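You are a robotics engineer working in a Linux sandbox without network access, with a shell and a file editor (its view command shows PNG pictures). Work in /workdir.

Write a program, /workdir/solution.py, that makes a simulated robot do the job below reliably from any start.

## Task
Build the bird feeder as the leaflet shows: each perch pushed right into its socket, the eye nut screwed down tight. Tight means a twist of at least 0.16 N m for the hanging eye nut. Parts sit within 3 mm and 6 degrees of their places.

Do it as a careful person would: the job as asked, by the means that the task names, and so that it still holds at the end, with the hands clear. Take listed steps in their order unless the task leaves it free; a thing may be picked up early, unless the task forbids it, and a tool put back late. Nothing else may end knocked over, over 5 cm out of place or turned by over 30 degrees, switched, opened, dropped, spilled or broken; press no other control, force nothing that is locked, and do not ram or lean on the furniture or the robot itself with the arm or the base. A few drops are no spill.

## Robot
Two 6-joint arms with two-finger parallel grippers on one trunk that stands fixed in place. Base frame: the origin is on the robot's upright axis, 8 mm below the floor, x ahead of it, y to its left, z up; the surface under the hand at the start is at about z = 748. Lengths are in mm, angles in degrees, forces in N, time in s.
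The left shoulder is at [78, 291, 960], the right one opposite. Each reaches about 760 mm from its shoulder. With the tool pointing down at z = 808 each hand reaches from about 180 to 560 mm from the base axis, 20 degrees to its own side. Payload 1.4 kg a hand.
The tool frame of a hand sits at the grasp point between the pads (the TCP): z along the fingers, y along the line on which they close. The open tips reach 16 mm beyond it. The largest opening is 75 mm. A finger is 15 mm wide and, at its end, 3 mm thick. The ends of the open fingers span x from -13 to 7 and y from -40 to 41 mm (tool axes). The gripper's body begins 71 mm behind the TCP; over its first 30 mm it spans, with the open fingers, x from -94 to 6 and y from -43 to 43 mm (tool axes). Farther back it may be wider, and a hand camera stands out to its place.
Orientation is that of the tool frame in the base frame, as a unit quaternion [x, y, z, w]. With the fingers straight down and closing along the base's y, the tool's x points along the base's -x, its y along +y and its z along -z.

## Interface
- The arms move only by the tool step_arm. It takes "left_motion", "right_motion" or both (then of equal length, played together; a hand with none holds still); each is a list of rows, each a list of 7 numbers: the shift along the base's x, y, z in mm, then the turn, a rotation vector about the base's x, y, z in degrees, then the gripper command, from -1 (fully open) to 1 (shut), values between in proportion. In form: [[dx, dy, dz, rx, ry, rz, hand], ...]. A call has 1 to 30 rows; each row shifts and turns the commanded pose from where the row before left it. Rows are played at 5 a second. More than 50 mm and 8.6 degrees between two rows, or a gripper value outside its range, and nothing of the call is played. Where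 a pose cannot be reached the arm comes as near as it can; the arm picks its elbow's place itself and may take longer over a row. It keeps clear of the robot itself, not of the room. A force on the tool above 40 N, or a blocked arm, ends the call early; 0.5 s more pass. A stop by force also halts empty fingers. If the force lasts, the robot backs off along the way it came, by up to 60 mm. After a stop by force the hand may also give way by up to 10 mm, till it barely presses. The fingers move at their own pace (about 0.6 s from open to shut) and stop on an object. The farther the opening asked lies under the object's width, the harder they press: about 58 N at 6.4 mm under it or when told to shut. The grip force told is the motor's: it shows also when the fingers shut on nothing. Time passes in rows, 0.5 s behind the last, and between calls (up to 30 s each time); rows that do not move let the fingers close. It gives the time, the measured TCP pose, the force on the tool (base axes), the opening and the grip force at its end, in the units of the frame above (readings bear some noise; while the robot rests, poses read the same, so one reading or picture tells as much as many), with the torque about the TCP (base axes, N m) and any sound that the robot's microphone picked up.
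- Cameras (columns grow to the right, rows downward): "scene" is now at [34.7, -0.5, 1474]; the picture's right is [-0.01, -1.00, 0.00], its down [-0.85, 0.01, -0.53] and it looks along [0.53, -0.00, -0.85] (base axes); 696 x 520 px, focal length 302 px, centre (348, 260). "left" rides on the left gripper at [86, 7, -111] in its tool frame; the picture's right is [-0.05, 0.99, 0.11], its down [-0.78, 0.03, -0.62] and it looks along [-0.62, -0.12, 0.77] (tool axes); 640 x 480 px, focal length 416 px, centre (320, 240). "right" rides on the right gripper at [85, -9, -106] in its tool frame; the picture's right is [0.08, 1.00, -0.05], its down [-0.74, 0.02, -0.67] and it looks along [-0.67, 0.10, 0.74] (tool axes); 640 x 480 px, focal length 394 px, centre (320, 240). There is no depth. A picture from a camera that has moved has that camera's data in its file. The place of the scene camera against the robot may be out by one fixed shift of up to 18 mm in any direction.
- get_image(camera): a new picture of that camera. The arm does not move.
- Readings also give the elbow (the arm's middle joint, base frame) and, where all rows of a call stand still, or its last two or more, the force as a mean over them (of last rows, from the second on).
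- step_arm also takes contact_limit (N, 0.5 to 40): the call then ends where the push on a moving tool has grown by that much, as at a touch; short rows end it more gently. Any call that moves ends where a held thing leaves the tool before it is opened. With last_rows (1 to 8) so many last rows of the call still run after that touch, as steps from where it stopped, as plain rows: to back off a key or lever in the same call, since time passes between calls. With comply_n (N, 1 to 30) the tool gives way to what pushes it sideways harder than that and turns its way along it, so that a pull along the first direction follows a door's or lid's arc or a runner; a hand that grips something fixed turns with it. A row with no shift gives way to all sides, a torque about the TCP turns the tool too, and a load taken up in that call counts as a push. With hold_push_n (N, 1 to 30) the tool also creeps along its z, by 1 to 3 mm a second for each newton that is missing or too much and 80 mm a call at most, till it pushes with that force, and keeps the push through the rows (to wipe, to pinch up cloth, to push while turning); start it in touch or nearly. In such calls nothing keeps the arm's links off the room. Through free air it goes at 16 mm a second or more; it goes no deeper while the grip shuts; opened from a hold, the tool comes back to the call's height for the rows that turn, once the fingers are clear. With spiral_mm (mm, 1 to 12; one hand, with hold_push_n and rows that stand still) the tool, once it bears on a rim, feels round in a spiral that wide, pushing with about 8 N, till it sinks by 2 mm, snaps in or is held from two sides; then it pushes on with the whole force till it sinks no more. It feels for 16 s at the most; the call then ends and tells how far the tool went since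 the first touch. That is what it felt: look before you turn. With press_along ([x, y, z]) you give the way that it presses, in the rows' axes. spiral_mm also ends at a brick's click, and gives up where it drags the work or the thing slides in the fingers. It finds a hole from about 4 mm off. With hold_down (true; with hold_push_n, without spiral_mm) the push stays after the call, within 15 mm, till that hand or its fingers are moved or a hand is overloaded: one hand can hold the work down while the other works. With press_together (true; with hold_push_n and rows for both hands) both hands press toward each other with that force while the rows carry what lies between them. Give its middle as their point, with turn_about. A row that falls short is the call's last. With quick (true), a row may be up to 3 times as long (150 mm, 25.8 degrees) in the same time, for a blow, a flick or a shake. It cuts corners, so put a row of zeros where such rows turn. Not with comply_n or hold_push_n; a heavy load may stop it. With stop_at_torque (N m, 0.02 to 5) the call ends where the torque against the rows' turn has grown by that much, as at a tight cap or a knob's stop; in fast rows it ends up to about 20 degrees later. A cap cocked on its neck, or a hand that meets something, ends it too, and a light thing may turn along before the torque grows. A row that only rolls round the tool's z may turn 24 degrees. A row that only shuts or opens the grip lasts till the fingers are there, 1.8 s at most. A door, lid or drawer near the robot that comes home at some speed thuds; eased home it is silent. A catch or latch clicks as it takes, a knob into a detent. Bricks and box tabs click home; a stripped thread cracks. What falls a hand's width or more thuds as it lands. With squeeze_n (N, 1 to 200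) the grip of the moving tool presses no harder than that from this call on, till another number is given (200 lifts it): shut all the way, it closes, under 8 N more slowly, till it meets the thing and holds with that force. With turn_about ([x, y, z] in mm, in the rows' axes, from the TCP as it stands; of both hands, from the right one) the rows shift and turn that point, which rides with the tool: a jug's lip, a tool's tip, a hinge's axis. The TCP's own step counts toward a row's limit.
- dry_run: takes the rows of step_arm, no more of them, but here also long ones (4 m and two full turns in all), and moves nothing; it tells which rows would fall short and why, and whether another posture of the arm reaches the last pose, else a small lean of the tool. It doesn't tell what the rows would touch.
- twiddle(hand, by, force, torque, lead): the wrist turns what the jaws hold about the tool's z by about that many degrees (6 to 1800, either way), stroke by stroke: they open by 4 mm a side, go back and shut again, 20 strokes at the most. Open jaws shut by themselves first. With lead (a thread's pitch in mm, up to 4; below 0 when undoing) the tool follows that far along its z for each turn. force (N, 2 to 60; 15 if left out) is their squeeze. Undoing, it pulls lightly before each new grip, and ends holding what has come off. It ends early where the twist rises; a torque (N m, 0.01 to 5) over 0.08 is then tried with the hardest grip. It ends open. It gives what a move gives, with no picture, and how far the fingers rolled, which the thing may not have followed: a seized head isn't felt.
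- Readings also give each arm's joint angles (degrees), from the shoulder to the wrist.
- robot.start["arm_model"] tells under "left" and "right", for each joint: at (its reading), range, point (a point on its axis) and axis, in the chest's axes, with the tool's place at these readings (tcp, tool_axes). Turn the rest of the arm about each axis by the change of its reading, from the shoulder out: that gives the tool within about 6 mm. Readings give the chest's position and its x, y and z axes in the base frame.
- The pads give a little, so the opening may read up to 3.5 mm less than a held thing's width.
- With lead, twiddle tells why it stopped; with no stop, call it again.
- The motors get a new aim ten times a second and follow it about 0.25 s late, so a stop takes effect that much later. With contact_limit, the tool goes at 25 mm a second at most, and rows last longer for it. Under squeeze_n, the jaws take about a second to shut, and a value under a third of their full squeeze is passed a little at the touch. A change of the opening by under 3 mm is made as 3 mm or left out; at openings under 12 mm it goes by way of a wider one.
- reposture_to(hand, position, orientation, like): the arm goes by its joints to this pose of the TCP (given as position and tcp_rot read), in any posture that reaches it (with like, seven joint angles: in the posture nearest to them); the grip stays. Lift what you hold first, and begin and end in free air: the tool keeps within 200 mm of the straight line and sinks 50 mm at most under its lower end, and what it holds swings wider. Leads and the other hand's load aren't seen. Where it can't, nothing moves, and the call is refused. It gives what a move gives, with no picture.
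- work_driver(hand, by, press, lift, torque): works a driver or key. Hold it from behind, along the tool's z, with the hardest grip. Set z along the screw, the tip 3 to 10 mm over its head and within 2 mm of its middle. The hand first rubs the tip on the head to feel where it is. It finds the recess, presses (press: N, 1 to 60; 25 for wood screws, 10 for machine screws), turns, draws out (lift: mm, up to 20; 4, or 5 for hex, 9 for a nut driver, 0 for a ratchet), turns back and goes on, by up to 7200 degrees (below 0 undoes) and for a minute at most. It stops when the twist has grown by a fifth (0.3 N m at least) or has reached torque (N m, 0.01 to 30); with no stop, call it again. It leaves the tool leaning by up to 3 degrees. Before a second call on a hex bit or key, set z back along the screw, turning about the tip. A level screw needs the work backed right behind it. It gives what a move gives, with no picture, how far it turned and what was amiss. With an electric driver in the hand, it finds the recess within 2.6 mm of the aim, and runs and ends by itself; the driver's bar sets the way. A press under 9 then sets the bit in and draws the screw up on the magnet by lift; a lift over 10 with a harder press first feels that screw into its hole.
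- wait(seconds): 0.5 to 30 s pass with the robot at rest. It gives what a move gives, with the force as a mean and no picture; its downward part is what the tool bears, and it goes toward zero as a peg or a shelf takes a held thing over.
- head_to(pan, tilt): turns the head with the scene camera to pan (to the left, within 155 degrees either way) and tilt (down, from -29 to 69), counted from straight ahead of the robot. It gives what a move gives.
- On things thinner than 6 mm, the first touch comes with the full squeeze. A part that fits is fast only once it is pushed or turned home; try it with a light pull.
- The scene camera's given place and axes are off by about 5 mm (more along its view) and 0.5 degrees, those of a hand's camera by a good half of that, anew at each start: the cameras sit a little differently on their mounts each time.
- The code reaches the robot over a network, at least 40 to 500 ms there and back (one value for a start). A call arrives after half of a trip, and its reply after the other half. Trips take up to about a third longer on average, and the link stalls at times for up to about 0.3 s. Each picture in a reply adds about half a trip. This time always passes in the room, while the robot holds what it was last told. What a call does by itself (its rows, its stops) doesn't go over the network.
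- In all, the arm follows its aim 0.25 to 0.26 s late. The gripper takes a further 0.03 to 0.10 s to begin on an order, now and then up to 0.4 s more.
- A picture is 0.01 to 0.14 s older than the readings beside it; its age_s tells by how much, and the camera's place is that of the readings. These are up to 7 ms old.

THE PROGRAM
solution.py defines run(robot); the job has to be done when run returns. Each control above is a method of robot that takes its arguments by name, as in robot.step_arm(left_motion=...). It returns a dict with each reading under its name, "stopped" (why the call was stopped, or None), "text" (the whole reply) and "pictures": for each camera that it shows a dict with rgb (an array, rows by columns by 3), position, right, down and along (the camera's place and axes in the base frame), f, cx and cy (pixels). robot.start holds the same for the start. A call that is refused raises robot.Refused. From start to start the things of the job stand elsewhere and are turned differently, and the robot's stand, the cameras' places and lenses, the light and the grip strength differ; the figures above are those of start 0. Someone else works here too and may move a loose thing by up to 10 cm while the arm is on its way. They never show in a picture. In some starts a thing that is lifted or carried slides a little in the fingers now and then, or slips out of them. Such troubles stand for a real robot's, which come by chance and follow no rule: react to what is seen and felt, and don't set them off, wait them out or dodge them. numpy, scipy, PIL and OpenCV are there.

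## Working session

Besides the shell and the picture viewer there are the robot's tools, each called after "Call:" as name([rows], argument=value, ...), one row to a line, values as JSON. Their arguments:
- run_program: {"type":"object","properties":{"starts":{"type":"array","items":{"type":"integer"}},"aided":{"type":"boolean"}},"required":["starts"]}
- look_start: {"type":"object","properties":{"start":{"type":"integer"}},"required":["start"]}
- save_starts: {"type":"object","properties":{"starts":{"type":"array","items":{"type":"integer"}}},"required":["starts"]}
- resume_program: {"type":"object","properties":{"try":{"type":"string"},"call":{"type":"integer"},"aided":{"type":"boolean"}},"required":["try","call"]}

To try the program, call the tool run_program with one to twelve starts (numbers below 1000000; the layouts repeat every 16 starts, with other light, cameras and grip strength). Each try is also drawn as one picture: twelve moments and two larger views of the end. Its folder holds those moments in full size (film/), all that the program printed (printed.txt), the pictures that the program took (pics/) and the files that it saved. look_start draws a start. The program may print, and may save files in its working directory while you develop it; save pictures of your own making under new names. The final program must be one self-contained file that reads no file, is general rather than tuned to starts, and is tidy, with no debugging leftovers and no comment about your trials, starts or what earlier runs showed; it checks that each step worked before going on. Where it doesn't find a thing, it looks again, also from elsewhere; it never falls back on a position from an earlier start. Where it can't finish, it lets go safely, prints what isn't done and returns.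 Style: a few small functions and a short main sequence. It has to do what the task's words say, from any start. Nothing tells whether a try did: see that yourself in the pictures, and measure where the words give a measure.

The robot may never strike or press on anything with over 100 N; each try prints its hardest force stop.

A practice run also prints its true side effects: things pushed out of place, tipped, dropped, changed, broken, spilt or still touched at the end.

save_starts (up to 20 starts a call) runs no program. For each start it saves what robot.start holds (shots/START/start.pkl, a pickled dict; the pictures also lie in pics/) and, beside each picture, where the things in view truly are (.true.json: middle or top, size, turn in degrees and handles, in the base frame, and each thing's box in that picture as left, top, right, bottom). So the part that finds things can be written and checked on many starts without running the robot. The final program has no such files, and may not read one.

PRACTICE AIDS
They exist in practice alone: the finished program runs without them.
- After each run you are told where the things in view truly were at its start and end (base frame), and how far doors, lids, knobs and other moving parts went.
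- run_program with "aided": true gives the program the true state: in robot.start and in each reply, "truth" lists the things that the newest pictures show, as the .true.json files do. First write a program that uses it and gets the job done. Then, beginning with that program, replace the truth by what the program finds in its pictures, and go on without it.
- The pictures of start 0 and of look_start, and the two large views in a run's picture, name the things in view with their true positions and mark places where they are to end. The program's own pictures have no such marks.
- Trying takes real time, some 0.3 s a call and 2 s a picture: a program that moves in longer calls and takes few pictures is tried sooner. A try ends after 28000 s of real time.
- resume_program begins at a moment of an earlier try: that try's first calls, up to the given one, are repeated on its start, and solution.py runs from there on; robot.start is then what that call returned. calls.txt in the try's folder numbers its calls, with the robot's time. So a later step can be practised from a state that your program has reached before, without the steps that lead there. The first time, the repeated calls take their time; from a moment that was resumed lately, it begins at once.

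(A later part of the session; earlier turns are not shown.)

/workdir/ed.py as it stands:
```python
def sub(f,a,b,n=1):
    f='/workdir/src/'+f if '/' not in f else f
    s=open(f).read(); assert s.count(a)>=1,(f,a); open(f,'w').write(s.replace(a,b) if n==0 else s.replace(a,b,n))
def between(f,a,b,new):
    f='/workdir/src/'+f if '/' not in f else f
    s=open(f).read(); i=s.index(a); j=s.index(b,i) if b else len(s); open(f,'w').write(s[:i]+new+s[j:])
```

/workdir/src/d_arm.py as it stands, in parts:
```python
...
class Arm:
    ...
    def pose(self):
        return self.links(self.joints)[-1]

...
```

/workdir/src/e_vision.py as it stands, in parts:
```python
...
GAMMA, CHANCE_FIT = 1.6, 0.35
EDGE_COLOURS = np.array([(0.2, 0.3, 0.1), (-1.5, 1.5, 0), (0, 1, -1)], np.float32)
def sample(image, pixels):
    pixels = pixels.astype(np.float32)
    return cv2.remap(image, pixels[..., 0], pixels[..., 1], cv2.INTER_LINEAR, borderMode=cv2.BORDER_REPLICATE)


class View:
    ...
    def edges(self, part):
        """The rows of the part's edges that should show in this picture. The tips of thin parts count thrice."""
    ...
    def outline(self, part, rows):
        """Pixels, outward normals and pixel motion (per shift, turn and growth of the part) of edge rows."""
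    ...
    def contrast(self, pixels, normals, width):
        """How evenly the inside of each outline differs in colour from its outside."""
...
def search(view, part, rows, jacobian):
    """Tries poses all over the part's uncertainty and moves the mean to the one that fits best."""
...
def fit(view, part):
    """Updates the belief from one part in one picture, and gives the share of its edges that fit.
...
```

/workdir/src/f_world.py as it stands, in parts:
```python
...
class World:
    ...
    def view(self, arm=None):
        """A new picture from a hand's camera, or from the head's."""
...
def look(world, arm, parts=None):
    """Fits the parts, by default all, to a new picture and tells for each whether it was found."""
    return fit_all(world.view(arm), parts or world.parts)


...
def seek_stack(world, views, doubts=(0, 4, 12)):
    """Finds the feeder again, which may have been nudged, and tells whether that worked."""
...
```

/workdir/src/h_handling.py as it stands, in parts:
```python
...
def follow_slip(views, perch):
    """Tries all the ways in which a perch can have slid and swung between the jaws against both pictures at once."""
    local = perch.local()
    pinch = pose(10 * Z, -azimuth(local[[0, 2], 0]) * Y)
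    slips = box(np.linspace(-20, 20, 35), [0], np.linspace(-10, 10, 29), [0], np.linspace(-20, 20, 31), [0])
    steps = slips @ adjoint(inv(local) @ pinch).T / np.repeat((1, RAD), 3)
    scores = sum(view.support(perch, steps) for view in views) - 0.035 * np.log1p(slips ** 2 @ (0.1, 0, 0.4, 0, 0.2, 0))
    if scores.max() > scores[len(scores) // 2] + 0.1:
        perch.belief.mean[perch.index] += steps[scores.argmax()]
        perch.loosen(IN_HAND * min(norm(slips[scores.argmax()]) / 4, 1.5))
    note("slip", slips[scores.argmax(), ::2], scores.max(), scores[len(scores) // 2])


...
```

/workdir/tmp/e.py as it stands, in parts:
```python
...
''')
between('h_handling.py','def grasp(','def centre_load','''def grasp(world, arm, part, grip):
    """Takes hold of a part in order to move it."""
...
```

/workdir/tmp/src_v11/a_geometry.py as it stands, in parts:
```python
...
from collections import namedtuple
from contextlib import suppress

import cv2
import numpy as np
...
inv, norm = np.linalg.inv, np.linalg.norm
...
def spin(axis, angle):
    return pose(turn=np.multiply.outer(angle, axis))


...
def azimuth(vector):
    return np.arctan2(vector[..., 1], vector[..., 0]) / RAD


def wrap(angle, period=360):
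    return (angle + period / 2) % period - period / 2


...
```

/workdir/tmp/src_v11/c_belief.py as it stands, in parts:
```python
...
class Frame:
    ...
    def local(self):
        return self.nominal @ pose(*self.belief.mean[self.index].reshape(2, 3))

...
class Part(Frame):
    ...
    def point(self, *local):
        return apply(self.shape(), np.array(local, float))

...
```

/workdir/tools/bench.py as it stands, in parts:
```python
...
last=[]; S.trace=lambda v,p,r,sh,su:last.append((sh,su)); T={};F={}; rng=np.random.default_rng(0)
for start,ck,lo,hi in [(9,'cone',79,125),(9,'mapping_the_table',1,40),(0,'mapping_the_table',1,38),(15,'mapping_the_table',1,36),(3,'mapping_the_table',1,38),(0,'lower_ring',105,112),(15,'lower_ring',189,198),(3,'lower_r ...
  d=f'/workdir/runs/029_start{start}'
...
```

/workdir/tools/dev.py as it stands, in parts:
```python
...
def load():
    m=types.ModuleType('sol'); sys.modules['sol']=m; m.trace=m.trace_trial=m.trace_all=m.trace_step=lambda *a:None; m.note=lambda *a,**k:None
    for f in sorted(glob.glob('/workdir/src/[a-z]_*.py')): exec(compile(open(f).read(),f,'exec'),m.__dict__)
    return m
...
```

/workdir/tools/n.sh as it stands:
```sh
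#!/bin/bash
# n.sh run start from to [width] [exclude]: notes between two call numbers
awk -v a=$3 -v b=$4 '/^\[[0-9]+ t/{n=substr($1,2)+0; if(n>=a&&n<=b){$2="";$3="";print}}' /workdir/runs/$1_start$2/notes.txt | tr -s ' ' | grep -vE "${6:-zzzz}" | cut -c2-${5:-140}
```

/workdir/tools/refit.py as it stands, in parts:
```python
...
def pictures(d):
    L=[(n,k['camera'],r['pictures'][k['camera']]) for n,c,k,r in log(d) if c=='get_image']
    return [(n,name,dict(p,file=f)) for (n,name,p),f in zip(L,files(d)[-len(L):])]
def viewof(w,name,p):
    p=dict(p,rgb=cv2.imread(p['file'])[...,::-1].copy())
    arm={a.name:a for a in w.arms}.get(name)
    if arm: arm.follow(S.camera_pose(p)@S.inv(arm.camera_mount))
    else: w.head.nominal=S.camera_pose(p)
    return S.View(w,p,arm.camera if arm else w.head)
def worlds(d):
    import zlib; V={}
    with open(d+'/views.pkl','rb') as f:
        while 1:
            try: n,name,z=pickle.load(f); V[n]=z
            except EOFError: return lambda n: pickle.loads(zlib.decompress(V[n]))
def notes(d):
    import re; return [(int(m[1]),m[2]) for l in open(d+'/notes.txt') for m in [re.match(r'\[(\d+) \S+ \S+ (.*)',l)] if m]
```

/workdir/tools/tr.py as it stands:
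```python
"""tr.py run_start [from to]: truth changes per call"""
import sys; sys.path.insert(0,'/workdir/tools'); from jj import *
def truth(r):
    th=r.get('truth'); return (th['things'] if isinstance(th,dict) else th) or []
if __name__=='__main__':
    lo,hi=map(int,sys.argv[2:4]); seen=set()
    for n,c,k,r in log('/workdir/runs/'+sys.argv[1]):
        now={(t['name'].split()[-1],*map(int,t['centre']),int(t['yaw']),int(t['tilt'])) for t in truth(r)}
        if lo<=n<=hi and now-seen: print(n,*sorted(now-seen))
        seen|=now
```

```bash
cd /workdir && export OMP_NUM_THREADS=1 PYTHONPATH=$PYTHONPATH:/workdir; tools/n.sh 047 148 270 360 170 "seek base|settle"; python tools/tr.py 047_start148 270 360 | cut -c1-200
```

```text
270 sink [-0.55 1.08 -2.26]
272 look271 left base:.98/1 tube:.85/4
272 look272 right base:.81/5 ring:.59/2 tube:.88/2
272 look271 left ring:.76/1
272 look272 right ring:.73/3
272 seek ring [0.75]
272 watch [-0.34 -0.96 -4.64 -1.06 -1.16 -1.95]
275 look274 left base:.91/1 tube:.83/3
275 look275 right base:.74/2 ring:.60/0 tube:.89/0
275 look274 left ring:.71/1
275 look275 right ring:.79/2
275 seek ring [0.75]
275 watch [-0.12 -1.08 -4.56 -1.16 -1.54 -2.26]
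275 line up [-0.29 0.43 -4.08]
276 thrust 2.38
277 pressed 3.97
279 entered 6.0 [-1.01 2.67 -6. ]
281 look280 left base:.77/31 ring:.86/0 tube:.78/3
281 look281 right base:.63/21 ring:.59/3 tube:.83/11
281 look280 left ring:.75/0
281 look281 right ring:.74/9
281 seek ring [0.74]
281 watch [ 0.12 -1.29 -4.75 -1.05 -1.27 -2.27]
283 seat [-0.02 -0.81 0.52 -0.28 0.12 0.05]
288 look287 left base:.91/0 tube:.84/8
288 look288 right base:.68/9 ring:.62/3 tube:.95/5
288 look287 left ring:.80/1
288 look288 right ring:.78/2
288 seek ring [0.79]
288 PLACED ring [ 0.28 -0.39 -1.49] 0.22 179.09
288 CHECKPOINT upper_ring call 288
288 STEP third perch
288 PERCH 2 12.65 left
288 FETCH perch 7.0 left -91.3 24.0
292 look291 left roof:1.00/10 lid:.98/4 perch:.96/6 perch:.97/0 nut:.87/3
294 look293 left perch:.98/1
295 grip perch 6.6 [ 1.33 -1.55 1.16 -0.32 -0.23 0.09]
297 stand by 50.0 240 20 0.72
301 look300 left base:.85/14 ring:.71/2 tube:.91/6
301 look301 right base:.79/10 ring:.54/2 tube:.96/2 ring:.84/2
301 slip [-1.18 -0.71 0. ] 1.41 1.18
301 look301 right perch:.91/1
301 look300 left perch:.97/6
301 seek perch [0.94]
301 watch [-0.63 1.33 1.2 -0. -0.11 -0.01]
304 look303 left base:.95/5 ring:.62/1 tube:.93/3
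304 look304 right base:.80/2 ring:.56/1 tube:.88/7 ring:.85/1
304 slip [0. 0. 0.] 1.49 1.49
304 look304 right perch:.85/2
304 look303 left perch:.95/4
304 seek perch [0.9]
304 watch [-0.37 1.31 1.34 0.01 -0.09 0.07]
307 look306 right base:.94/6 ring:.76/1 perch:.93/5
309 look308 right ring:.82/13
310 grip ring 54.9 [-0.66 0.4 -1.66 0. 0.23 -0.03]
312 look311 left base:.93/12 ring:.61/1 tube:.91/3
312 look312 right base:.94/1 tube:.73/5 ring:.76/7
312 slip [0. 0. 0.] 1.51 1.51
312 look312 right perch:.96/0
312 look311 left perch:.96/1
312 seek perch [0.96]
312 watch [-0.04 1.37 1.55 0.01 -0.02 -0.08]
315 look314 left base:.95/7 ring:.62/0 tube:1.00/11
315 look315 right base:.94/0 tube:.72/2 ring:.77/0
315 slip [0. 0. 0.] 1.54 1.54
315 look315 right perch:.98/1
315 look314 left perch:.96/3
315 seek perch [0.97]
315 watch [-0.4 1.34 1.21 0.01 0.02 -0.02]
315 line up [ 3.99 -2.31 -0.06]
316 thrust 2.3
317 pressed 5.86
318 entered 5.67 [ 4.36 -3.61 1.38]
320 look319 left base:.94/4 ring:.69/0 tube:1.00/4
320 look320 right base:.93/14 tube:.69/4 ring:.67/9
320 slip [0. 0. 0.] 0.72 0.72
320 look320 right perch:.97/0
320 look319 left perch:.97/4
320 seek perch [0.97]
320 watch [-0.3 1.48 1.25 0.03 -0.28 -0.17]
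323 slid [ 1.19 -3.91 3.62]
325 pushed [ 3.3 -3.44 1.76] 12.0
326 relaxed [ 1.02 -4.6 1.31]
332 stand by -100.0 190 20 0.83
334 look334 left base:.88/0 ring:.71/1 tube:.94/1 ring:.84/2
334 look334 left perch:.56/22
334 PERCHED -3.59 -40.62 0.35
334 stand by 60.0 240 20 0.83
336 look336 right base:.74/0 ring:.57/2 tube:.88/0 ring:.85/5
336 look336 right perch:.31/0!
336 PERCHED -0.0 -40.42 0
336 TROUBLE a perch cannot be made out and has to be felt for
341 look341 scene base:.68/2 cone:.46/1! ring:.49/0! tube:.94/3 ring:.70/1 base:.68/0 cone:.78/9! ring:.61/0 tube:.92/21 ring:.66/4 base:.67/0 cone:.78/9! ring:.60/1 tub
343 look341 scene base:.70/1 roof:.96/1 ring:.61/0! ring:.69/0 lid:.93/0 tube:.87/0 tube:.96/1 perch:1.00/0 perch:.92/4 perch:.70/7 perch:.78/18 nut:.76/0 cone:.78/9!
343 look343 scene base:.67/1 cone:.48/0! ring:.40/0! tube:.88/1 ring:.70/0 base:.68/4 cone:.50/0 ring:.53/1 tube:.80/3 ring:.72/0 base:.68/0 cone:.55/2 ring:.60/2 tube:.
345 look343 scene base:.67/0 roof:.96/1 ring:.65/1! ring:.70/0 lid:.92/0 tube:.89/0 tube:.88/0 perch:1.00/0 perch:.91/1 perch:.59/12 perch:.80/6 nut:.79/1 cone:.68/1!
345 look345 scene base:.68/1 cone:.31/0! ring:.41/0! tube:.96/1 ring:.72/0 base:.71/0 cone:.40/0! ring:.64/0 tube:.87/16 ring:.67/7 base:.71/0 cone:.40/0! ring:.57/1 tub
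347 look345 scene base:.68/1 roof:.95/0 ring:.65/3! ring:.72/0 lid:.95/0 tube:.90/0 tube:.95/0 perch:1.00/0 perch:.97/4 perch:.65/1 perch:.84/4 nut:.75/0 cone:.40/0!
347 PERCH 2 12.65 left
350 look349 left base:.94/7 roof:.84/2 ring:.69/0 ring:.79/1 lid:.87/0 tube:.93/1 perch:.90/2 perch:.61/2
352 look351 left perch:.57/8
353 grip perch 0.0 [-0.45 -0.38 0.63 -0.05 -0. 0.1 ]
356 TROUBLE the jaws missed the perch
270 ('ring', 367, 116, 899, -54, 1)
273 ('ring', 368, 111, 876, -54, 0)
276 ('ring', 368, 111, 869, -54, 0)
277 ('ring', 367, 112, 868, -53, 1)
278 ('perch', 321, 153, 760, -42, 23) ('perch', 413, 71, 760, 139, 3) ('ring', 367, 112, 774, -42, 0) ('ring', 367, 113, 866, -53, 1) ('tube', 367, 112, 820, 37, 1)
282 ('ring', 368, 111, 867, -53, 1) ('tube', 368, 110, 820, 37, 0)
283 ('ring', 368, 111, 866, -53, 1)
285 ('ring', 367, 111, 865, -53, 0) ('tube', 368, 110, 819, 37, 0)
295 ('perch', 404, -94, 759, -90, 0)
296 ('perch', 404, -93, 804, -90, 0)
297 ('perch', 293, 176, 873, -40, 30)
302 ('perch', 300, 172, 852, -41, 30)
310 ('ring', 369, 111, 865, -54, 0) ('tube', 369, 111, 820, 37, 0)
313 ('perch', 304, 164, 852, -40, 31) ('tube', 369, 111, 819, 37, 0)
316 ('perch', 310, 160, 851, -40, 31) ('tube', 368, 111, 819, 37, 0)
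317 ('perch', 312, 158, 853, -40, 31) ('ring', 370, 111, 865, -54, 0)
322 ('perch', 314, 156, 855, -40, 31) ('tube', 368, 111, 820, 37, 0)
323 ('perch', 320, 147, 856, -40, 32)
325 ('perch', 320, 147, 853, -41, 32)
326 ('perch', 320, 147, 853, -40, 32)
328 ('perch', 236, -16, 746, -22, 100) ('ring', 369, 112, 865, -53, 0)
329 ('perch', 229, -35, 745, -22, 45)
```

```bash
cd /workdir && export OMP_NUM_THREADS=1 PYTHONPATH=$PYTHONPATH:/workdir; tools/n.sh 047 148 240 270 200 "seek base|settle"; python tools/tr.py 047_start148 240 270 | cut -c1-200; cat tools/ov.py; python tools/ov.py 047_start148 301 308 311 312 -k 0,0,1280,960 -s 0.6 -c 2
```

```text
241 look240 left base:.88/2 ring:.89/1
241 look241 right base:.92/0 ring:.89/1
241 look240 left tube:.95/0
241 look241 right tube:.91/2
241 seek tube [0.93]
241 watch [-1.05 1.83 -0.21 0.39 0.05 -1.05]
241 line up [ 0.83 0.51 -6.33]
242 thrust 2.06
243 pressed 3.26
245 entered 5.25 [-2.03 -1.02 -5.25]
247 look246 left base:.83/2 ring:.62/9
247 look247 right base:.90/9 ring:.66/10
247 look246 left tube:.99/1
247 look247 right tube:.85/1
247 seek tube [0.92]
247 watch [-0.83 1.46 -0.06 0.12 -0.13 -1.32]
249 seat [ 1.17 0.23 -0.18 -0.03 -0.36 0.08]
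254 look253 left base:.91/0 ring:.67/1
254 look254 right base:.92/1 ring:.77/0
254 look253 left tube:.93/0
254 look254 right tube:.85/3
254 seek tube [0.89]
254 PLACED tube [-0.09 -0.24 -0.15] 0.1 -59.34
254 CHECKPOINT lower_tube call 254
254 STEP upper ring
254 FETCH ring 15.21 left -31.0 58.0
257 look256 left base:.96/16 roof:.95/1 ring:.84/1
259 look258 left ring:.79/4
260 grip ring 54.6 [ 1.18 0.08 2.05 -0.09 -0.57 -0.14]
262 stand by 30.0 300 20 0.61
265 look264 left base:.97/0
265 look265 right base:.82/5 ring:.57/1 tube:.85/1
265 look264 left ring:.80/13
265 look265 right ring:.77/2
265 seek ring [0.79]
265 watch [-0.22 -1. -4.66 -0.93 -1.04 -2.33]
267 sink [-1.4 -1.94 -1.19]
268 sink [ 0.62 0.47 -2.05]
269 sink [-0.89 0.47 -0.46]
270 sink [-0.55 1.08 -2.26]
242 ('perch', 415, 73, 761, 141, 4) ('tube', 368, 111, 824, 40, 0)
243 ('tube', 367, 112, 823, 40, 0)
244 ('perch', 321, 152, 760, -42, 23) ('perch', 414, 72, 761, 140, 3) ('ring', 367, 111, 775, -41, 0) ('tube', 367, 112, 820, 40, 0)
245 ('perch', 414, 71, 760, 140, 3) ('ring', 367, 111, 774, -41, 0) ('tube', 367, 111, 821, 40, 0)
248 ('perch', 322, 152, 760, -42, 23) ('perch', 415, 71, 760, 140, 3) ('ring', 368, 111, 774, -41, 0) ('tube', 368, 112, 820, 40, 1)
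249 ('tube', 368, 112, 820, 40, 0)
251 ('tube', 368, 112, 819, 40, 0)
260 ('ring', 542, 163, 770, -9, 0)
261 ('ring', 544, 162, 815, -8, 0)
262 ('ring', 368, 113, 1030, -56, 2)
263 ('ring', 367, 113, 1030, -56, 2)
266 ('ring', 366, 118, 1031, -56, 2)
267 ('ring', 368, 119, 999, -54, 1)
268 ('ring', 366, 117, 966, -54, 1)
269 ('ring', 367, 117, 931, -54, 1)
270 ('ring', 367, 116, 899, -54, 1)
import sys; sys.path.insert(0,'/workdir/tools'); from mont import mont
from PIL import Image, ImageDraw
import numpy as np,glob,argparse
a=argparse.ArgumentParser(); a.add_argument('run'); a.add_argument('n',nargs='+',type=int); a.add_argument('-k',default='240,260,1040,960'); a.add_argument('-s',type=float,default=.75); a.add_argument('-c',type=int,default=3); a.add_argument('-raw',action='store_true'); a=a.parse_args()
d=glob.glob(f'/workdir/runs/{a.run}*')[0]; ims=[]
for n in a.n:
    f=f'{d}/o{n:04d}.jpg'
    if a.raw or not glob.glob(f):
        from refit import pictures; f=min(pictures(d),key=lambda x:abs(x[0]-n))[2]['file']; im=Image.open(f).convert('RGB'); im=im.resize((im.width*2,im.height*2),Image.BICUBIC)
    else: im=Image.open(f)
    if im.width==1280: im=im.rotate(180)
    im=im.crop(tuple(map(int,a.k.split(',')))); im=im.resize((int(im.width*a.s),int(im.height*a.s)),Image.LANCZOS); ImageDraw.Draw(im).text((4,4),str(n),fill=(255,0,255),font_size=20); ims.append(np.array(im))
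mont(ims,'/workdir/tmp/m.png',a.c)
```

View /workdir/tmp/m.png

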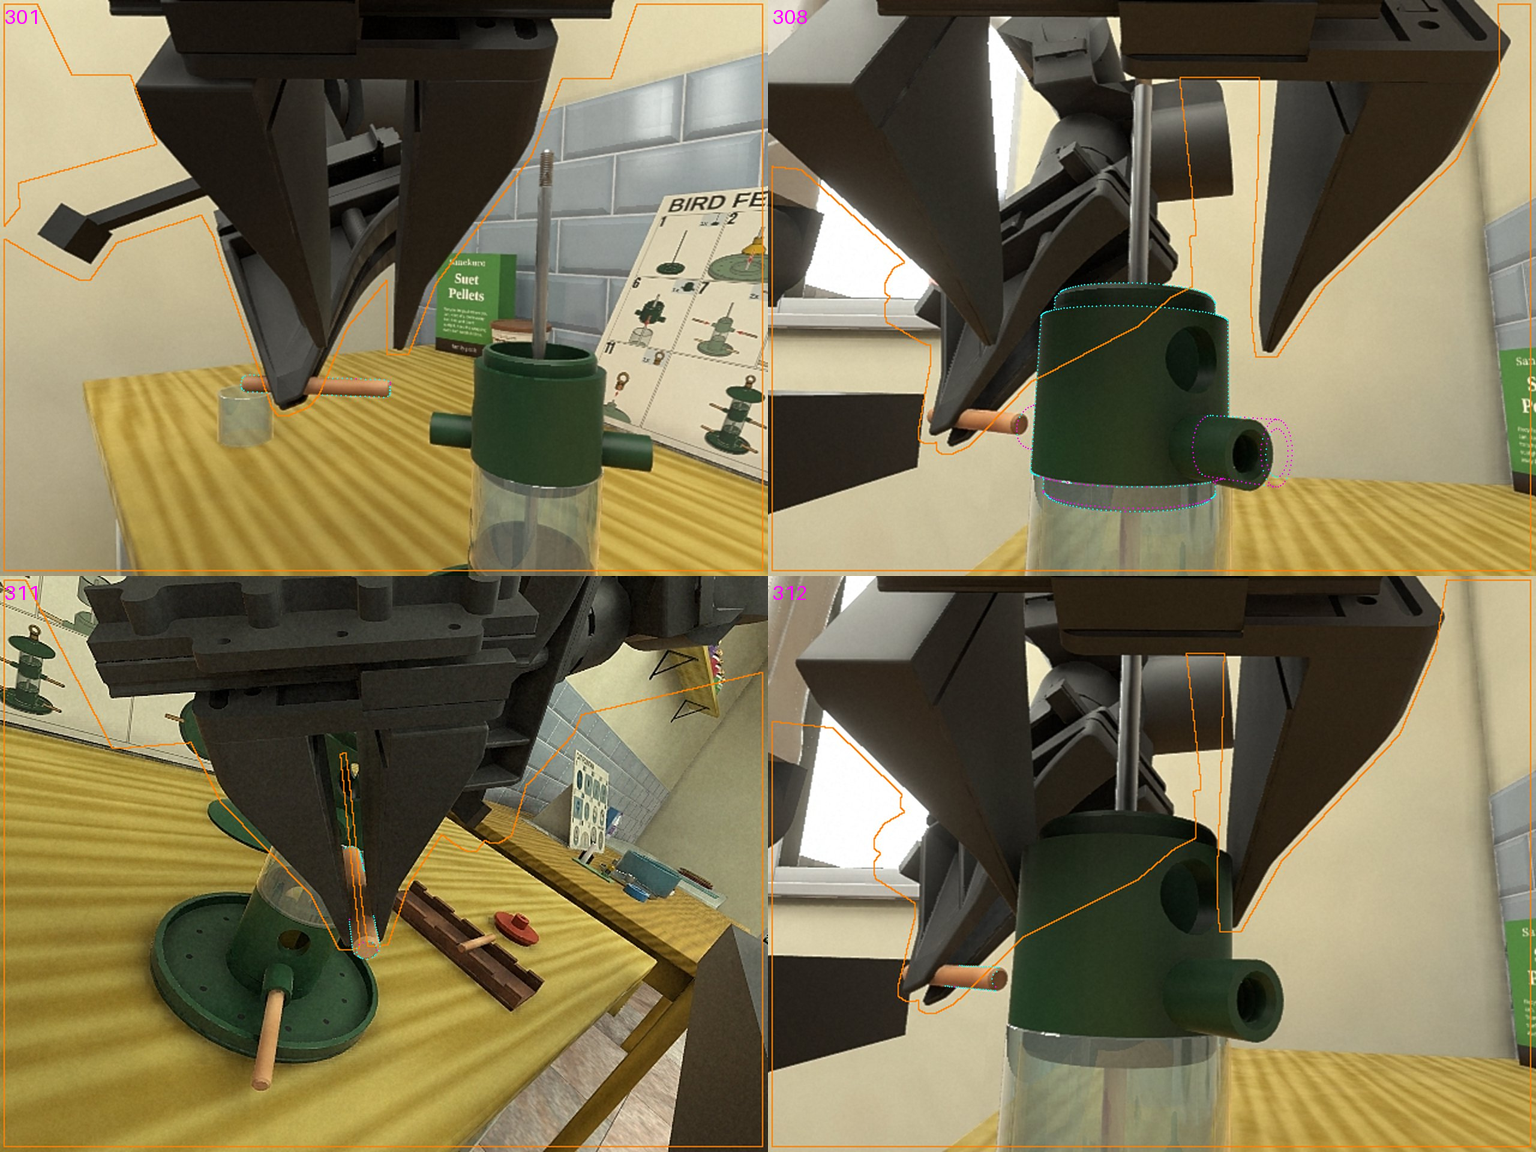

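```bash
cd /workdir && sed -n 1,120p src/e_vision.py; sed -n 1,84p src/b_shapes.py
```

```text
# ---------------------------------------------------------------- fitting parts to pictures

GAMMA, CHANCE_FIT = 1.6, 0.35
EDGE_COLOURS = np.array([(0.2, 0.3, 0.1), (-1.5, 1.5, 0), (0, 1, -1)], np.float32)


def sample(image, pixels):
    pixels = pixels.astype(np.float32)
    return cv2.remap(image, pixels[..., 0], pixels[..., 1], cv2.INTER_LINEAR, borderMode=cv2.BORDER_REPLICATE)


class View:
    """A picture, the camera that took it, and where the robot blocks the sight."""

    def __init__(self, world, picture, camera):
        self.world, self.camera, self.rgb = world, camera, picture["rgb"]
        self.focal, self.centre = picture["f"], np.array([picture["cx"], picture["cy"]]) - 0.5
        self.light = cv2.GaussianBlur(self.rgb.astype(np.float32) ** GAMMA, (0, 0), 0.7)
        self.robot_depth = self.draw_robot()

    def project(self, local):
        return local[..., :2] / np.maximum(local[..., 2:], 1) * self.focal + self.centre

    def draw_robot(self):
        depth = np.full(self.rgb.shape[:2], np.inf, np.float32)
        eye, outlines = inv(self.camera.pose()), []
        for arm in self.world.arms:
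            pieces = arm.pieces(arm.joints, arm.opening)
            for hull, frame in pieces[:5] if arm.camera is self.camera else pieces:
                corners = apply(eye @ frame, hull.corners)
                if corners[:, 2].max() > 20:
                    outlines.append((corners[:, 2].min(), self.project(corners).clip(-3000, 3000)))
        for near, pixels in sorted(outlines, key=lambda outline: -outline[0]):
            cv2.fillConvexPoly(depth, cv2.convexHull(pixels.astype(np.int32)), float(near))
        return cv2.erode(depth, np.ones((9, 9), np.uint8))

    def edges(self, part):
        """The rows of the part's edges that should show in this picture. The tips of thin parts count thrice."""
        camera, shape, hand = self.camera.pose(), part.shape(), self.camera.parent
        if part is hand:
            return finger_edges()
        eye = apply(inv(shape), origin(camera))
        step = np.clip(4 * norm(eye - CLOUDS[part.kind], axis=1).min() / self.focal, 1.2, 5)
        rows = np.vstack([solid.edges(eye, step) for solid in SHAPES[part.kind]])
        local = apply(inv(camera) @ shape, rows[:, :3])
        pixels = self.project(local)
        keep = (local[:, 2] > 40) & (pixels > 4).all(1) & (pixels < np.array(self.rgb.shape[1::-1]) - 5).all(1)
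        screens = [(solid, other.shape()) for other in self.world.parts for solid in SHAPES[other.kind]
                   if other.kind != "tube" or other is part]
        if part.kind == "perch" and part.parent is hand:
            screens += hand.pieces(hand.joints, hand.opening)[:4]
        else:
            keep[keep] = self.robot_depth[tuple(pixels[keep, ::-1].astype(int).T)] > local[keep, 2]
        for body, frame in screens:
            if keep.any():
                keep[keep] = ~body.hides(apply(inv(frame) @ shape, rows[keep, :3]), apply(inv(frame), origin(camera)))
        tips = abs(rows[:, 0]) > PERCH_HALF - 2 if part.kind == "perch" else rows[:, 2] * rows[:, 9] > ROD_TOP - 2
        return np.repeat(rows, keep * (1 + 2 * tips), 0)

    def outline(self, part, rows):
        """Pixels, outward normals and pixel motion (per shift, turn and growth of the part) of edge rows."""
        shape = inv(self.camera.pose()) @ part.shape()
        local, scale = apply(shape, rows[:, :3]), self.world.scale
        optics = np.concatenate([np.tile(np.eye(2), (len(rows), 1, 1)), -(local[:, :2] / local[:, 2:])[..., None]], 2)
        moves = optics * self.focal / local[:, 2, None, None] @ shape[:3, :3]
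        tangents, outward = (np.einsum("nij,nj->ni", moves, rows[:, k:k + 3]) for k in (3, 6))
        normals = unit(tangents[:, ::-1] * (1, -1))
        normals *= np.where((normals * outward).sum(1, keepdims=True) < 0, -1, 1)
        motion = [moves / scale, np.cross(rows[:, None, :3], moves) * RAD, moves @ rows[:, :3, None] / scale]
        return self.project(local), normals, np.concatenate(motion, 2)

    def profiles(self, pixels, normals, reach):
        """Edge strength along each normal, at half-pixel steps from -reach to reach."""
        steps = np.arange(-reach - 0.5, reach + 0.6, 0.5)
        line = pixels[:, None] + steps[:, None] * normals[:, None]
        sideways = normals[:, None, ::-1] * (1, -1)
        light = np.mean([sample(self.light, line + offset * sideways) for offset in (-1.5, 0, 1.5)], 0)
        level = (cv2.blur(light, (35, 1)) ** (1 / GAMMA) + 15) ** GAMMA
        return norm((light[:, 2:] - light[:, :-2]) / level[:, 1:-1] @ EDGE_COLOURS.T, axis=2) / GAMMA

    def match(self, part, rows, reach):
        """The offset to the best edge near each edge row, its strength, and the trust in it."""
        pixels, normals, _ = self.outline(part, rows)
        strength = self.profiles(pixels, normals, reach + 1) * (1.6 if part.kind == "tube" else 1)
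        steps = np.arange(-reach - 0.5, reach + 0.6, 0.5)
        before, middle, after = strength[:, :-2], strength[:, 1:-1], strength[:, 2:]
        peaks = ((middle >= before) & (middle > after)) * middle
        best = np.arange(len(pixels)), (np.minimum(peaks, 0.12) * np.exp(-(steps / reach) ** 2)).argmax(1)
        bend = np.minimum(before - 2 * middle + after, -1e-9)[best]
        offsets = steps[best[1]] + np.clip(0.25 * (before - after)[best] / bend, -0.5, 0.5)
        return offsets, peaks[best], np.clip(peaks[best] / 0.04 - 0.4, 0, 1)

    def support(self, part, steps):
        """How strong the picture's edges are along the part's outline after each of these small motions of it."""
        rows = self.edges(part)
        if len(rows) < 30:
            return 0
        pixels, normals, motion = self.outline(part, rows)
        level = (cv2.blur(self.light, (17, 17)) ** (1 / GAMMA) + 15) ** GAMMA
        slopes = [cv2.GaussianBlur(slope / level, (0, 0), 1) @ EDGE_COLOURS.T / GAMMA for slope in np.gradient(self.light, axis=(1, 0))]
        shifted = pixels + np.tensordot(steps, motion[..., :6], (1, 2))
        strength = norm(sum(sample(slope, shifted) * share[:, None] for slope, share in zip(slopes, np.float32(normals.T))), axis=2)
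        return np.average(strength / (strength + 0.03), 1, 1 + rows[:, 9])

    def contrast(self, pixels, normals, width):
        """How evenly the inside of each outline differs in colour from its outside."""
        free = np.isinf(self.robot_depth).astype(np.float32)[..., None]
        tones = np.log(self.rgb.astype(np.float32) + 12)
        tones = np.dstack([tones - 0.7 * tones.mean(2, keepdims=True), free]) * free
        size = int(width) * 2 + 1
        blurred = cv2.blur(tones, (size, size))
        inner, outer = (sample(blurred, pixels + side * width * normals) for side in (-1, 1))
        steps = inner[..., :3] * outer[..., 3:] - outer[..., :3] * inner[..., 3:]
        return norm((steps / (norm(steps, axis=-1, keepdims=True) + 0.2)).mean(1), axis=-1)


def relative_jacobian(view, part):
    """How shift, turn and growth of a part against a camera depend on the belief."""
    motion = inv(adjoint(part.pose())) @ (part.jacobian() - view.camera.jacobian())
    return np.vstack([motion, np.eye(motion.shape[1])[view.world.growth]])
# ---------------------------------------------------------------- shapes

class Solid:
    """A body of revolution, given by its (radius, height) outline."""

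    def __init__(self, outline, frame=np.eye(4)):
        self.outline, self.frame = np.array(outline, float), frame
        self.low, (self.radius, self.high) = self.outline[:, 1].min() - 1, self.outline.max(0) + 1
        section = np.zeros((int(4 * (self.high - self.low)) + 2, int(4 * self.radius) + 2), np.uint8)
        cv2.fillPoly(section, [np.rint(4 * (self.outline - (0, self.low))).astype(np.int32)], 1)
        self.section = cv2.erode(section, np.ones((3, 3), np.uint8))

    def revolve(self, planar, angles):
        """(radius, height) vectors turned to the given angles, in the part's axes."""
        radius, height, angles = np.broadcast_arrays(*np.transpose(planar), angles)
        return np.c_[radius * np.cos(angles), radius * np.sin(angles), height] @ self.frame[:3, :3].T

    def cloud(self, step=9):
        """Points all over the surface."""
        points = []
        for a, b in zip(self.outline, np.roll(self.outline, -1, 0)):
            for corner in np.linspace(a, b, int(norm(b - a) / step) + 1, endpoint=False):
                count = int(2 * np.pi * corner[0] / step) + 3
                points.append(self.revolve(corner, np.arange(count) * 2 * np.pi / count))
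        return np.vstack(points) + origin(self.frame)

    def hides(self, points, eye):
        """Which of the points this solid hides from the eye."""
        points, eye = apply(inv(self.frame), points), apply(inv(self.frame), eye)
        rays = unit(eye - points) + 1e-9
        a, b = (rays[:, :2] ** 2).sum(1), (points[:, :2] * rays[:, :2]).sum(1)
        root = np.sqrt(np.maximum(b * b - a * ((points[:, :2] ** 2).sum(1) - self.radius ** 2), 0))
        caps = np.sort((np.array([self.low, self.high]) - points[:, 2:]) / rays[:, 2:])
        near = np.maximum(np.maximum((-b - root) / a, caps[:, 0]), 0.3)
        far = np.minimum(np.minimum((-b + root) / a, caps[:, 1]), norm(eye - points, axis=1))
        hit = far > near
        depths = near[hit, None] + (far - near)[hit, None] * np.linspace(0, 1, 60) ** 1.5
        samples = points[hit, None] + depths[..., None] * rays[hit, None]
        rows = np.rint(4 * (samples[..., 2] - self.low)).astype(int)
        hit[hit] = self.section[rows, np.rint(4 * norm(samples[..., :2], axis=2)).astype(int)].any(1)
        return hit

    def edges(self, eye, step):
        """Rows of point, tangent, outward normal and 1 (silhouette) or 0 (crease) seen from the eye."""
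        eye = apply(inv(self.frame), eye)
        reach, bearing = np.hypot(*eye[:2]) + 1e-9, np.arctan2(eye[1], eye[0])
        sides = np.roll(self.outline, -1, 0) - self.outline
        normals = unit(sides[:, ::-1] * (1, -1))
        rows = []
        for i, (radius, height) in enumerate(self.outline):
            angles = np.linspace(0, 2 * np.pi, max(12, int(2 * np.pi * radius / step)), endpoint=False)
            before, after = (n[0] * (reach * np.cos(angles - bearing) - radius) + n[1] * (eye[2] - height) > 0
                             for n in (normals[i - 1], normals[i]))
            silhouette = (before != after) & (sides[i - 1] @ normals[i] > 0)
            keep = (silhouette | before & after & (normals[i - 1] @ normals[i] < 0.8)) & (radius > 0)
            rows.append(np.c_[self.revolve((radius, height), angles), self.revolve((1, 0), angles + np.pi / 2),
                              self.revolve(normals[i - 1] + normals[i], angles), silhouette][keep])
            graze = (radius - normals[i, 1] * (eye[2] - height) / max(normals[i, 0], 1e-6)) / reach
            count = int(norm(sides[i]) / step + 0.7)
            if normals[i, 0] > 0.05 and abs(graze) < 1 and count:
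                along = self.outline[i] + np.outer((np.arange(count) + 0.5) / count, sides[i])
                for angle in bearing + np.arccos(graze) * np.array([1, -1]):
                    angles = np.full(count, angle)
                    rows.append(np.c_[self.revolve(along, angles), self.revolve(unit(sides[i]), angles),
                                      self.revolve(normals[i], angles), np.ones(count)])
        rows = np.vstack(rows)
        rows[:, :3] += origin(self.frame)
        return rows


# The kit at nominal size; the true size is estimated as one common scale.
ROD_TOP, SOCKET_HEIGHT, SOCKET_MOUTH, SOCKET_FLOOR, PERCH_HALF, EYE_HEIGHT = 245.3, 15.7, 48, 30, 35, 28.5
REST_HEIGHT = 15.7
SOCKET = [(0, 28.6), (7.7, 28.6), (7.7, SOCKET_MOUTH), (5.5, SOCKET_MOUTH), (4.2, 46.1),
          (4.2, SOCKET_FLOOR), (0, SOCKET_FLOOR)]
EYE = [(13 + 3.1 * np.cos(a), 3.1 * np.sin(a)) for a in np.arange(0, 360, 36) * RAD]
SHAPES = {
    "base": [Solid([(0, 0), (68.8, 0), (69.7, 0.8), (69.7, 11.4), (65.9, 11.4), (65.9, 3.9), (28.7, 3.9),
                    (28.7, 10.9), (25.3, 10.9), (25.3, 3.9), (0, 3.9)]),
             Solid([(0, 3.9), (3, 3.9), (3, 228), (2.7, 228.5), (2.7, ROD_TOP - 1.2), (1.7, ROD_TOP), (0, ROD_TOP)])],
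    "cone": [Solid([(3.6, 0), (20.5, 0), (20.5, 3), (7.4, 20), (7.4, 34.8), (3.6, 34.8)])],
    "ring": [Solid([(21.8, 0), (23.9, 0), (25, 1), (25, 6.6), (28.8, 6.6), (28.8, 50.8), (25, 50.8), (25, 56.4),
                    (23.9, 57.9), (21.8, 57.9)]),
             Solid(SOCKET, pose(SOCKET_HEIGHT * Z, 90 * Y)), Solid(SOCKET, pose(SOCKET_HEIGHT * Z, -90 * Y))],
```

```bash
cd /workdir && export OMP_NUM_THREADS=1 PYTHONPATH=$PYTHONPATH:/workdir; cat tools/tr.py; cat > tmp/e14.py <<'E'
import sys; sys.path.insert(0,'/workdir/tools'); from refit import *
from tr import truth
for d in sorted(glob.glob('/workdir/runs/04[457]_*')):
    T={}; 
    for n,c,k,r in log(d): T[n]=[t for t in truth(r) if 'ring' in t['name']]
    out=[]
    for name in ['mapping_the_table','lower_ring','first_perch','second_perch','upper_ring','third_perch','fourth_perch','lining_up_the_perches','roof','eye_nut','checking_perch_4']:
        f=f'{d}/ck_{name}.pkl'
        if not os.path.exists(f): continue
        w,n,_=pickle.load(open(f,'rb')); e=[]; ys=[]
        for ring in sorted([p for p in w.parts if p.kind=='ring' and (p in w.stack or name[0]=='m')],key=lambda p:p.pose()[2,3]):
            c=ring.point(0,0,29)
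            for m in range(n,0,-1):
                ts=[t for t in T[m] if np.linalg.norm(c-t['centre'])<30]
                if ts: e.append('%.0f'%S.wrap(S.azimuth(ring.pose()[:3,0])-ts[0]['yaw'],180)); ys.append(ts[0]['yaw']); break
        out.append(name[:5]+':'+','.join(e)+('(%.0f)'%S.wrap(ys[0]-ys[1],180) if len(ys)==2 and name[0]!='m' else ''))
    print(d[-12:],' '.join(out).replace('-0','0'))
E
python tmp/e14.py
```

```text
"""tr.py run_start [from to]: truth changes per call"""
import sys; sys.path.insert(0,'/workdir/tools'); from jj import *
def truth(r):
    th=r.get('truth'); return (th['things'] if isinstance(th,dict) else th) or []
if __name__=='__main__':
    lo,hi=map(int,sys.argv[2:4]); seen=set()
    for n,c,k,r in log('/workdir/runs/'+sys.argv[1]):
        now={(t['name'].split()[-1],*map(int,t['centre']),int(t['yaw']),int(t['tilt'])) for t in truth(r)}
        if lo<=n<=hi and now-seen: print(n,*sorted(now-seen))
        seen|=now
044_start113 mappi:-1,0 lower:0 first:0 secon:0 upper:0,0(0) third:0,-1(-1) fourt:0,-1(0) linin:0,-1(0) roof:-1,0(0) eye_n:0,0(0) check:0,0(0)
044_start114 mappi:0,1 lower:1
044_start120 mappi:0,0 lower:0 first:-1 secon:-1 upper:1,0(0) third:3,0(-2) fourt:3,0(-2) linin:3,0(-2) roof:2,0(-2) eye_n:-2,-4(-2) check:0,0(-2)
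044_start121 mappi:0,0 lower:0 first:1 secon:0
044_start123 mappi:0,-1
045_start114 mappi:-1,0 lower:0 first:-1 secon:-1 upper:0,0(2) third:0,0(0) fourt:0,-1(-5) linin:1,-1(-2) roof:-1,0(-2) eye_n:-1,0(-2) check:0,0(-1)
045_start121 mappi:0,0 lower:0 first:-1 secon:-1 upper:0,0(-1) third:1,0(-3) fourt:0,0(-1) linin:0,0(-1) roof:0,0(-1) eye_n:0,-1(-1) check:1,0(-1)
045_start123 mappi:-1,0 lower:0 first:1 secon:1 upper:1,0(-2) third:1,1(-2) fourt:0,0(-1) linin:0,0(-1) roof:0,1(0) eye_n:0,1(0) check:1,1(0)
045_start125 mappi:0,0 lower:-1 first:-1 secon:-1 upper:-2,0(1) third:-1,0(0) fourt:-2,-1(0) linin:-2,-1(0) roof:-2,-1(0) eye_n:-2,-1(0) check:0,-1(0)
045_start130 mappi:1,1 lower:1 first:1 secon:0 upper:3,1(-5) third:3,1(-5) fourt:-1,1(0) linin:-1,1(0) roof:-1,0(0) eye_n:-1,1(0) check:1,1(-1)
045_start132 mappi:0,0 lower:0 first:0 secon:0 upper:-1,0(2) third:-1,-1(2) fourt:-1,0(3) linin:-1,0(1) roof:0,-1(0) eye_n:0,0(1) check:0,0(0)
045_start136 mappi:1,1 lower:2 first:1 secon:1 upper:1,1(1) third:0,1(0) fourt:0,1(0) linin:0,1(0) roof:0,1(0) eye_n:1,1(0) check:1,1(0)
045_start137 mappi:0,0 lower:0 first:0 secon:0 upper:0,0(-3) third:0,1(-2) fourt:0,0(-1) linin:0,0(-1) roof:0,0(-1) eye_n:0,0(-1)
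045_start139 mappi:-1,0 lower:0 first:0 secon:0 upper:-1,0(2) third:-1,1(2) fourt:0,1(1) linin:0,1(1) roof:0,2(2) eye_n:-1,0(2) check:0,0(2)
045_start140 mappi:0,0 lower:0 first:0 secon:1 upper:-1,0(1) third:-1,1(1) fourt:0,0(1) linin:0,0(1) roof:0,-1(0) eye_n:0,-1(0) check:0,0(0)
045_start142 mappi:0,0 lower:0 first:-1 secon:1 upper:-1,0(1) third:-1,0(1) fourt:0,0(0) linin:0,0(0) roof:0,-1(-1) eye_n:0,-1(-1) check:0,1(0)
045_start143 mappi:0,-1 lower:0 first:-1 secon:-1 upper:0,-1(-2) third:-1,-1(-1) fourt:-1,-2(-2) linin:-1,-2(-2) roof:-1,-2(-3) eye_n:-1,-2(-3) check:-1,-2(-4)
047_start144 mappi:0,-1 lower:0 first:0 secon:-1 upper:-1,0(1) third:-2,0(1) fourt:-2,-1(1) linin:-2,-1(1) roof:-2,-1(0) eye_n:-1,0(1) check:0,-1(0)
047_start145 mappi:-1,0 lower:0 first:0 secon:-1 upper:2,0(-2) third:1,0(-3) fourt:1,0(-2) linin:1,0(-2) roof:1,0(-2) eye_n:1,0(-2) check:-1,0(-1)
047_start146 mappi:0,-1 lower:0 first:23
047_start147 mappi:0,0 lower:0 first:0 secon:0 upper:-1,1(2) third:0,0(2) fourt:0,1(2) linin:0,1(2) roof:0,0(1) eye_n:0,0(1) check:-1,0(2)
047_start148 mappi:17,-1 lower:-1 first:-1 secon:-1 upper:0,12(12)
047_start149 mappi:0,0 lower:0 first:0 secon:0 upper:0,0(0) third:0,0(-1) fourt:0,-1(-1) linin:0,-1(-1) roof:0,-1(-1) eye_n:0,-1(-1) check:-1,-1(-1)
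047_start150 mappi:1,0 lower:0 first:0 secon:0 upper:1,1(0) third:1,0(-1) fourt:1,1(0) linin:1,1(0) roof:2,2(0) eye_n:2,1(0) check:0,0(1)
047_start151 mappi:0,-1 lower:-1 first:-1 secon:-1 upper:1,-1(-2) third:0,-1(-3) fourt:-1,-1(0) linin:-1,-1(0) roof:-1,-1(0) eye_n:-1,-1(0) check:0,-1(0)
047_start152 mappi:1,1 lower:1 first:0 secon:0 upper:-5,1(-1) third:-5,1(-1) fourt:-6,1(0) linin:-6,1(6) roof:-5,1(6) eye_n:-5,1(6) check:1,2(6)
047_start153 mappi:0,0 lower:-1 first:0 secon:0 upper:-1,0(-2) third:-2,0(1) fourt:-1,0(0) linin:-1,0(0) roof:-1,0(1) eye_n:-1,0(1) check:-1,0(1)
047_start154 mappi:0,0 lower:1 first:1 secon:1 upper:0,1(0) third:0,0(1) fourt:1,1(0) linin:1,1(0) roof:1,1(0) eye_n:1,1(0) check:1,1(-1)
047_start159 mappi:0,0 lower:0 first:0 secon:-1 upper:-1,0(0) third:-1,-1(0) fourt:-1,0(0) linin:-1,0(0) roof:-1,0(0) eye_n:-2,-2(0) check:0,-1(-1)
```

```bash
cd /workdir && export OMP_NUM_THREADS=1 PYTHONPATH=$PYTHONPATH:/workdir; cp -r src tmp/src_v12; sed -n 1,20p src/a_geometry.py; python - <<'E'
from ed import *
between('e_vision.py','    def support(','    def contrast(','''    @cached_property
    def slopes(self):
        level = (cv2.blur(self.light, (17, 17)) ** (1 / GAMMA) + 15) ** GAMMA
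        return [cv2.GaussianBlur(slope / level, (0, 0), 1) @ EDGE_COLOURS.T / GAMMA for slope in np.gradient(self.light, axis=(1, 0))]

    def support(self, part, rows, steps):
        """How strong the picture's edges are along edge rows after each of these small motions of the part."""
        if len(rows) < 30:
            return np.zeros(len(steps))
        pixels, normals, motion = self.outline(part, rows)
        shifted = pixels + np.tensordot(steps, motion[..., :6], (1, 2))
        strength = norm(sum(sample(slope, shifted) * share[:, None] for slope, share in zip(self.slopes, np.float32(normals.T))), axis=2)
        return np.average(strength / (strength + 0.03), 1, 1 + rows[:, 9])

''')
sub('h_handling.py','view.support(perch, steps)','view.support(perch, view.edges(perch), steps)')
sub('a_geometry.py','from contextlib import suppress\n','from contextlib import suppress\nfrom functools import cached_property\n')
E
cat > tmp/e15.py <<'E'
import sys; sys.path.insert(0,'/workdir/tools'); from refit import *
from tr import truth
import time,re
for s in sys.argv[1:]:
    d='/workdir/runs/'+s; R=[]
    T={n:[t for t in truth(r) if 'ring' in t['name']] for n,c,k,r in log(d)}; W=worlds(d)
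    seen={int(m[1]) for n,t in notes(d) for m in [re.search(r'look(\d+) .*ring:',t)] if m}
    for i,(n,name,p) in enumerate([x for x in pictures(d) if x[0] in seen]):
        if i%3==2: continue
        w=W(n); v=viewof(w,name,p); rings=[q for q in w.parts if q.kind=='ring']
        if w.stack: S.seek_stack(w,[v],(0,4))
        for ring in rings:
            ts=[t for t in T[n] if np.linalg.norm(ring.point(0,0,29)-t['centre'])<30]
            sh=S.fit(v,ring)
            if not ts or not sh: continue
            err=S.wrap(ts[0]['yaw']-S.azimuth(ring.pose()[:3,0]),180); m0=w.belief.mean.copy(); nom=ring.nominal.copy(); C=[];K=[];PC=[];PK=[]; t=time.time()
            kids=[q for q in w.parts if q.parent is ring and q.kind=='perch']; loc=ring.local()
            steps=np.outer(np.arange(-4.5,5),np.eye(6)[5])
            for turn in range(-90,90,10):
                ring.nominal=loc@S.spin(S.Z,turn+5)@S.inv(loc)@nom
                rows=v.edges(ring); rows=rows[abs(rows[:,0])>30]; C.append(v.support(ring,rows,steps)); K+= [len(rows)]*10
            R.append(dict(run=s,n=n,name=name,sh=sh,err=err,C=np.concatenate(C),K=np.array(K),kids=len(kids),where='stack' if ring in w.stack else 'table' if ring.parent is w.table else 'hand',dist=np.linalg.norm(ring.point(0,0,29)-v.camera.pose()[:3,3]),t=time.time()-t))
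    pickle.dump(R,open(f'/workdir/tmp/yaw_{s}.pkl','wb'))
E
time (python tmp/e15.py 047_start148 047_start152 045_start125 047_start144 & python tmp/e15.py 047_start146 047_start151 047_start159 045_start139; wait)
```

```text
"""Builds the bird feeder: cone, ring, perches, tube, ring, perches, tube, lid, roof, eye nut.

One Kalman filter holds the errors of both arms and the cameras together with the poses of all
parts. It is fed by fitting the parts' outlines to the pictures. All planning is done in the
true frame and turned into the arms' own readings at the last moment. Units: mm, degrees, N.
"""
from collections import namedtuple
from contextlib import suppress

import cv2
import numpy as np
from scipy.linalg import block_diag
from scipy.spatial import ConvexHull, cKDTree
from scipy.spatial.transform import Rotation

X, Y, Z = np.eye(3)
RAD = np.pi / 180
inv, norm = np.linalg.inv, np.linalg.norm


real	3m31.070s
user	6m43.855s
sys	0m2.046s
```

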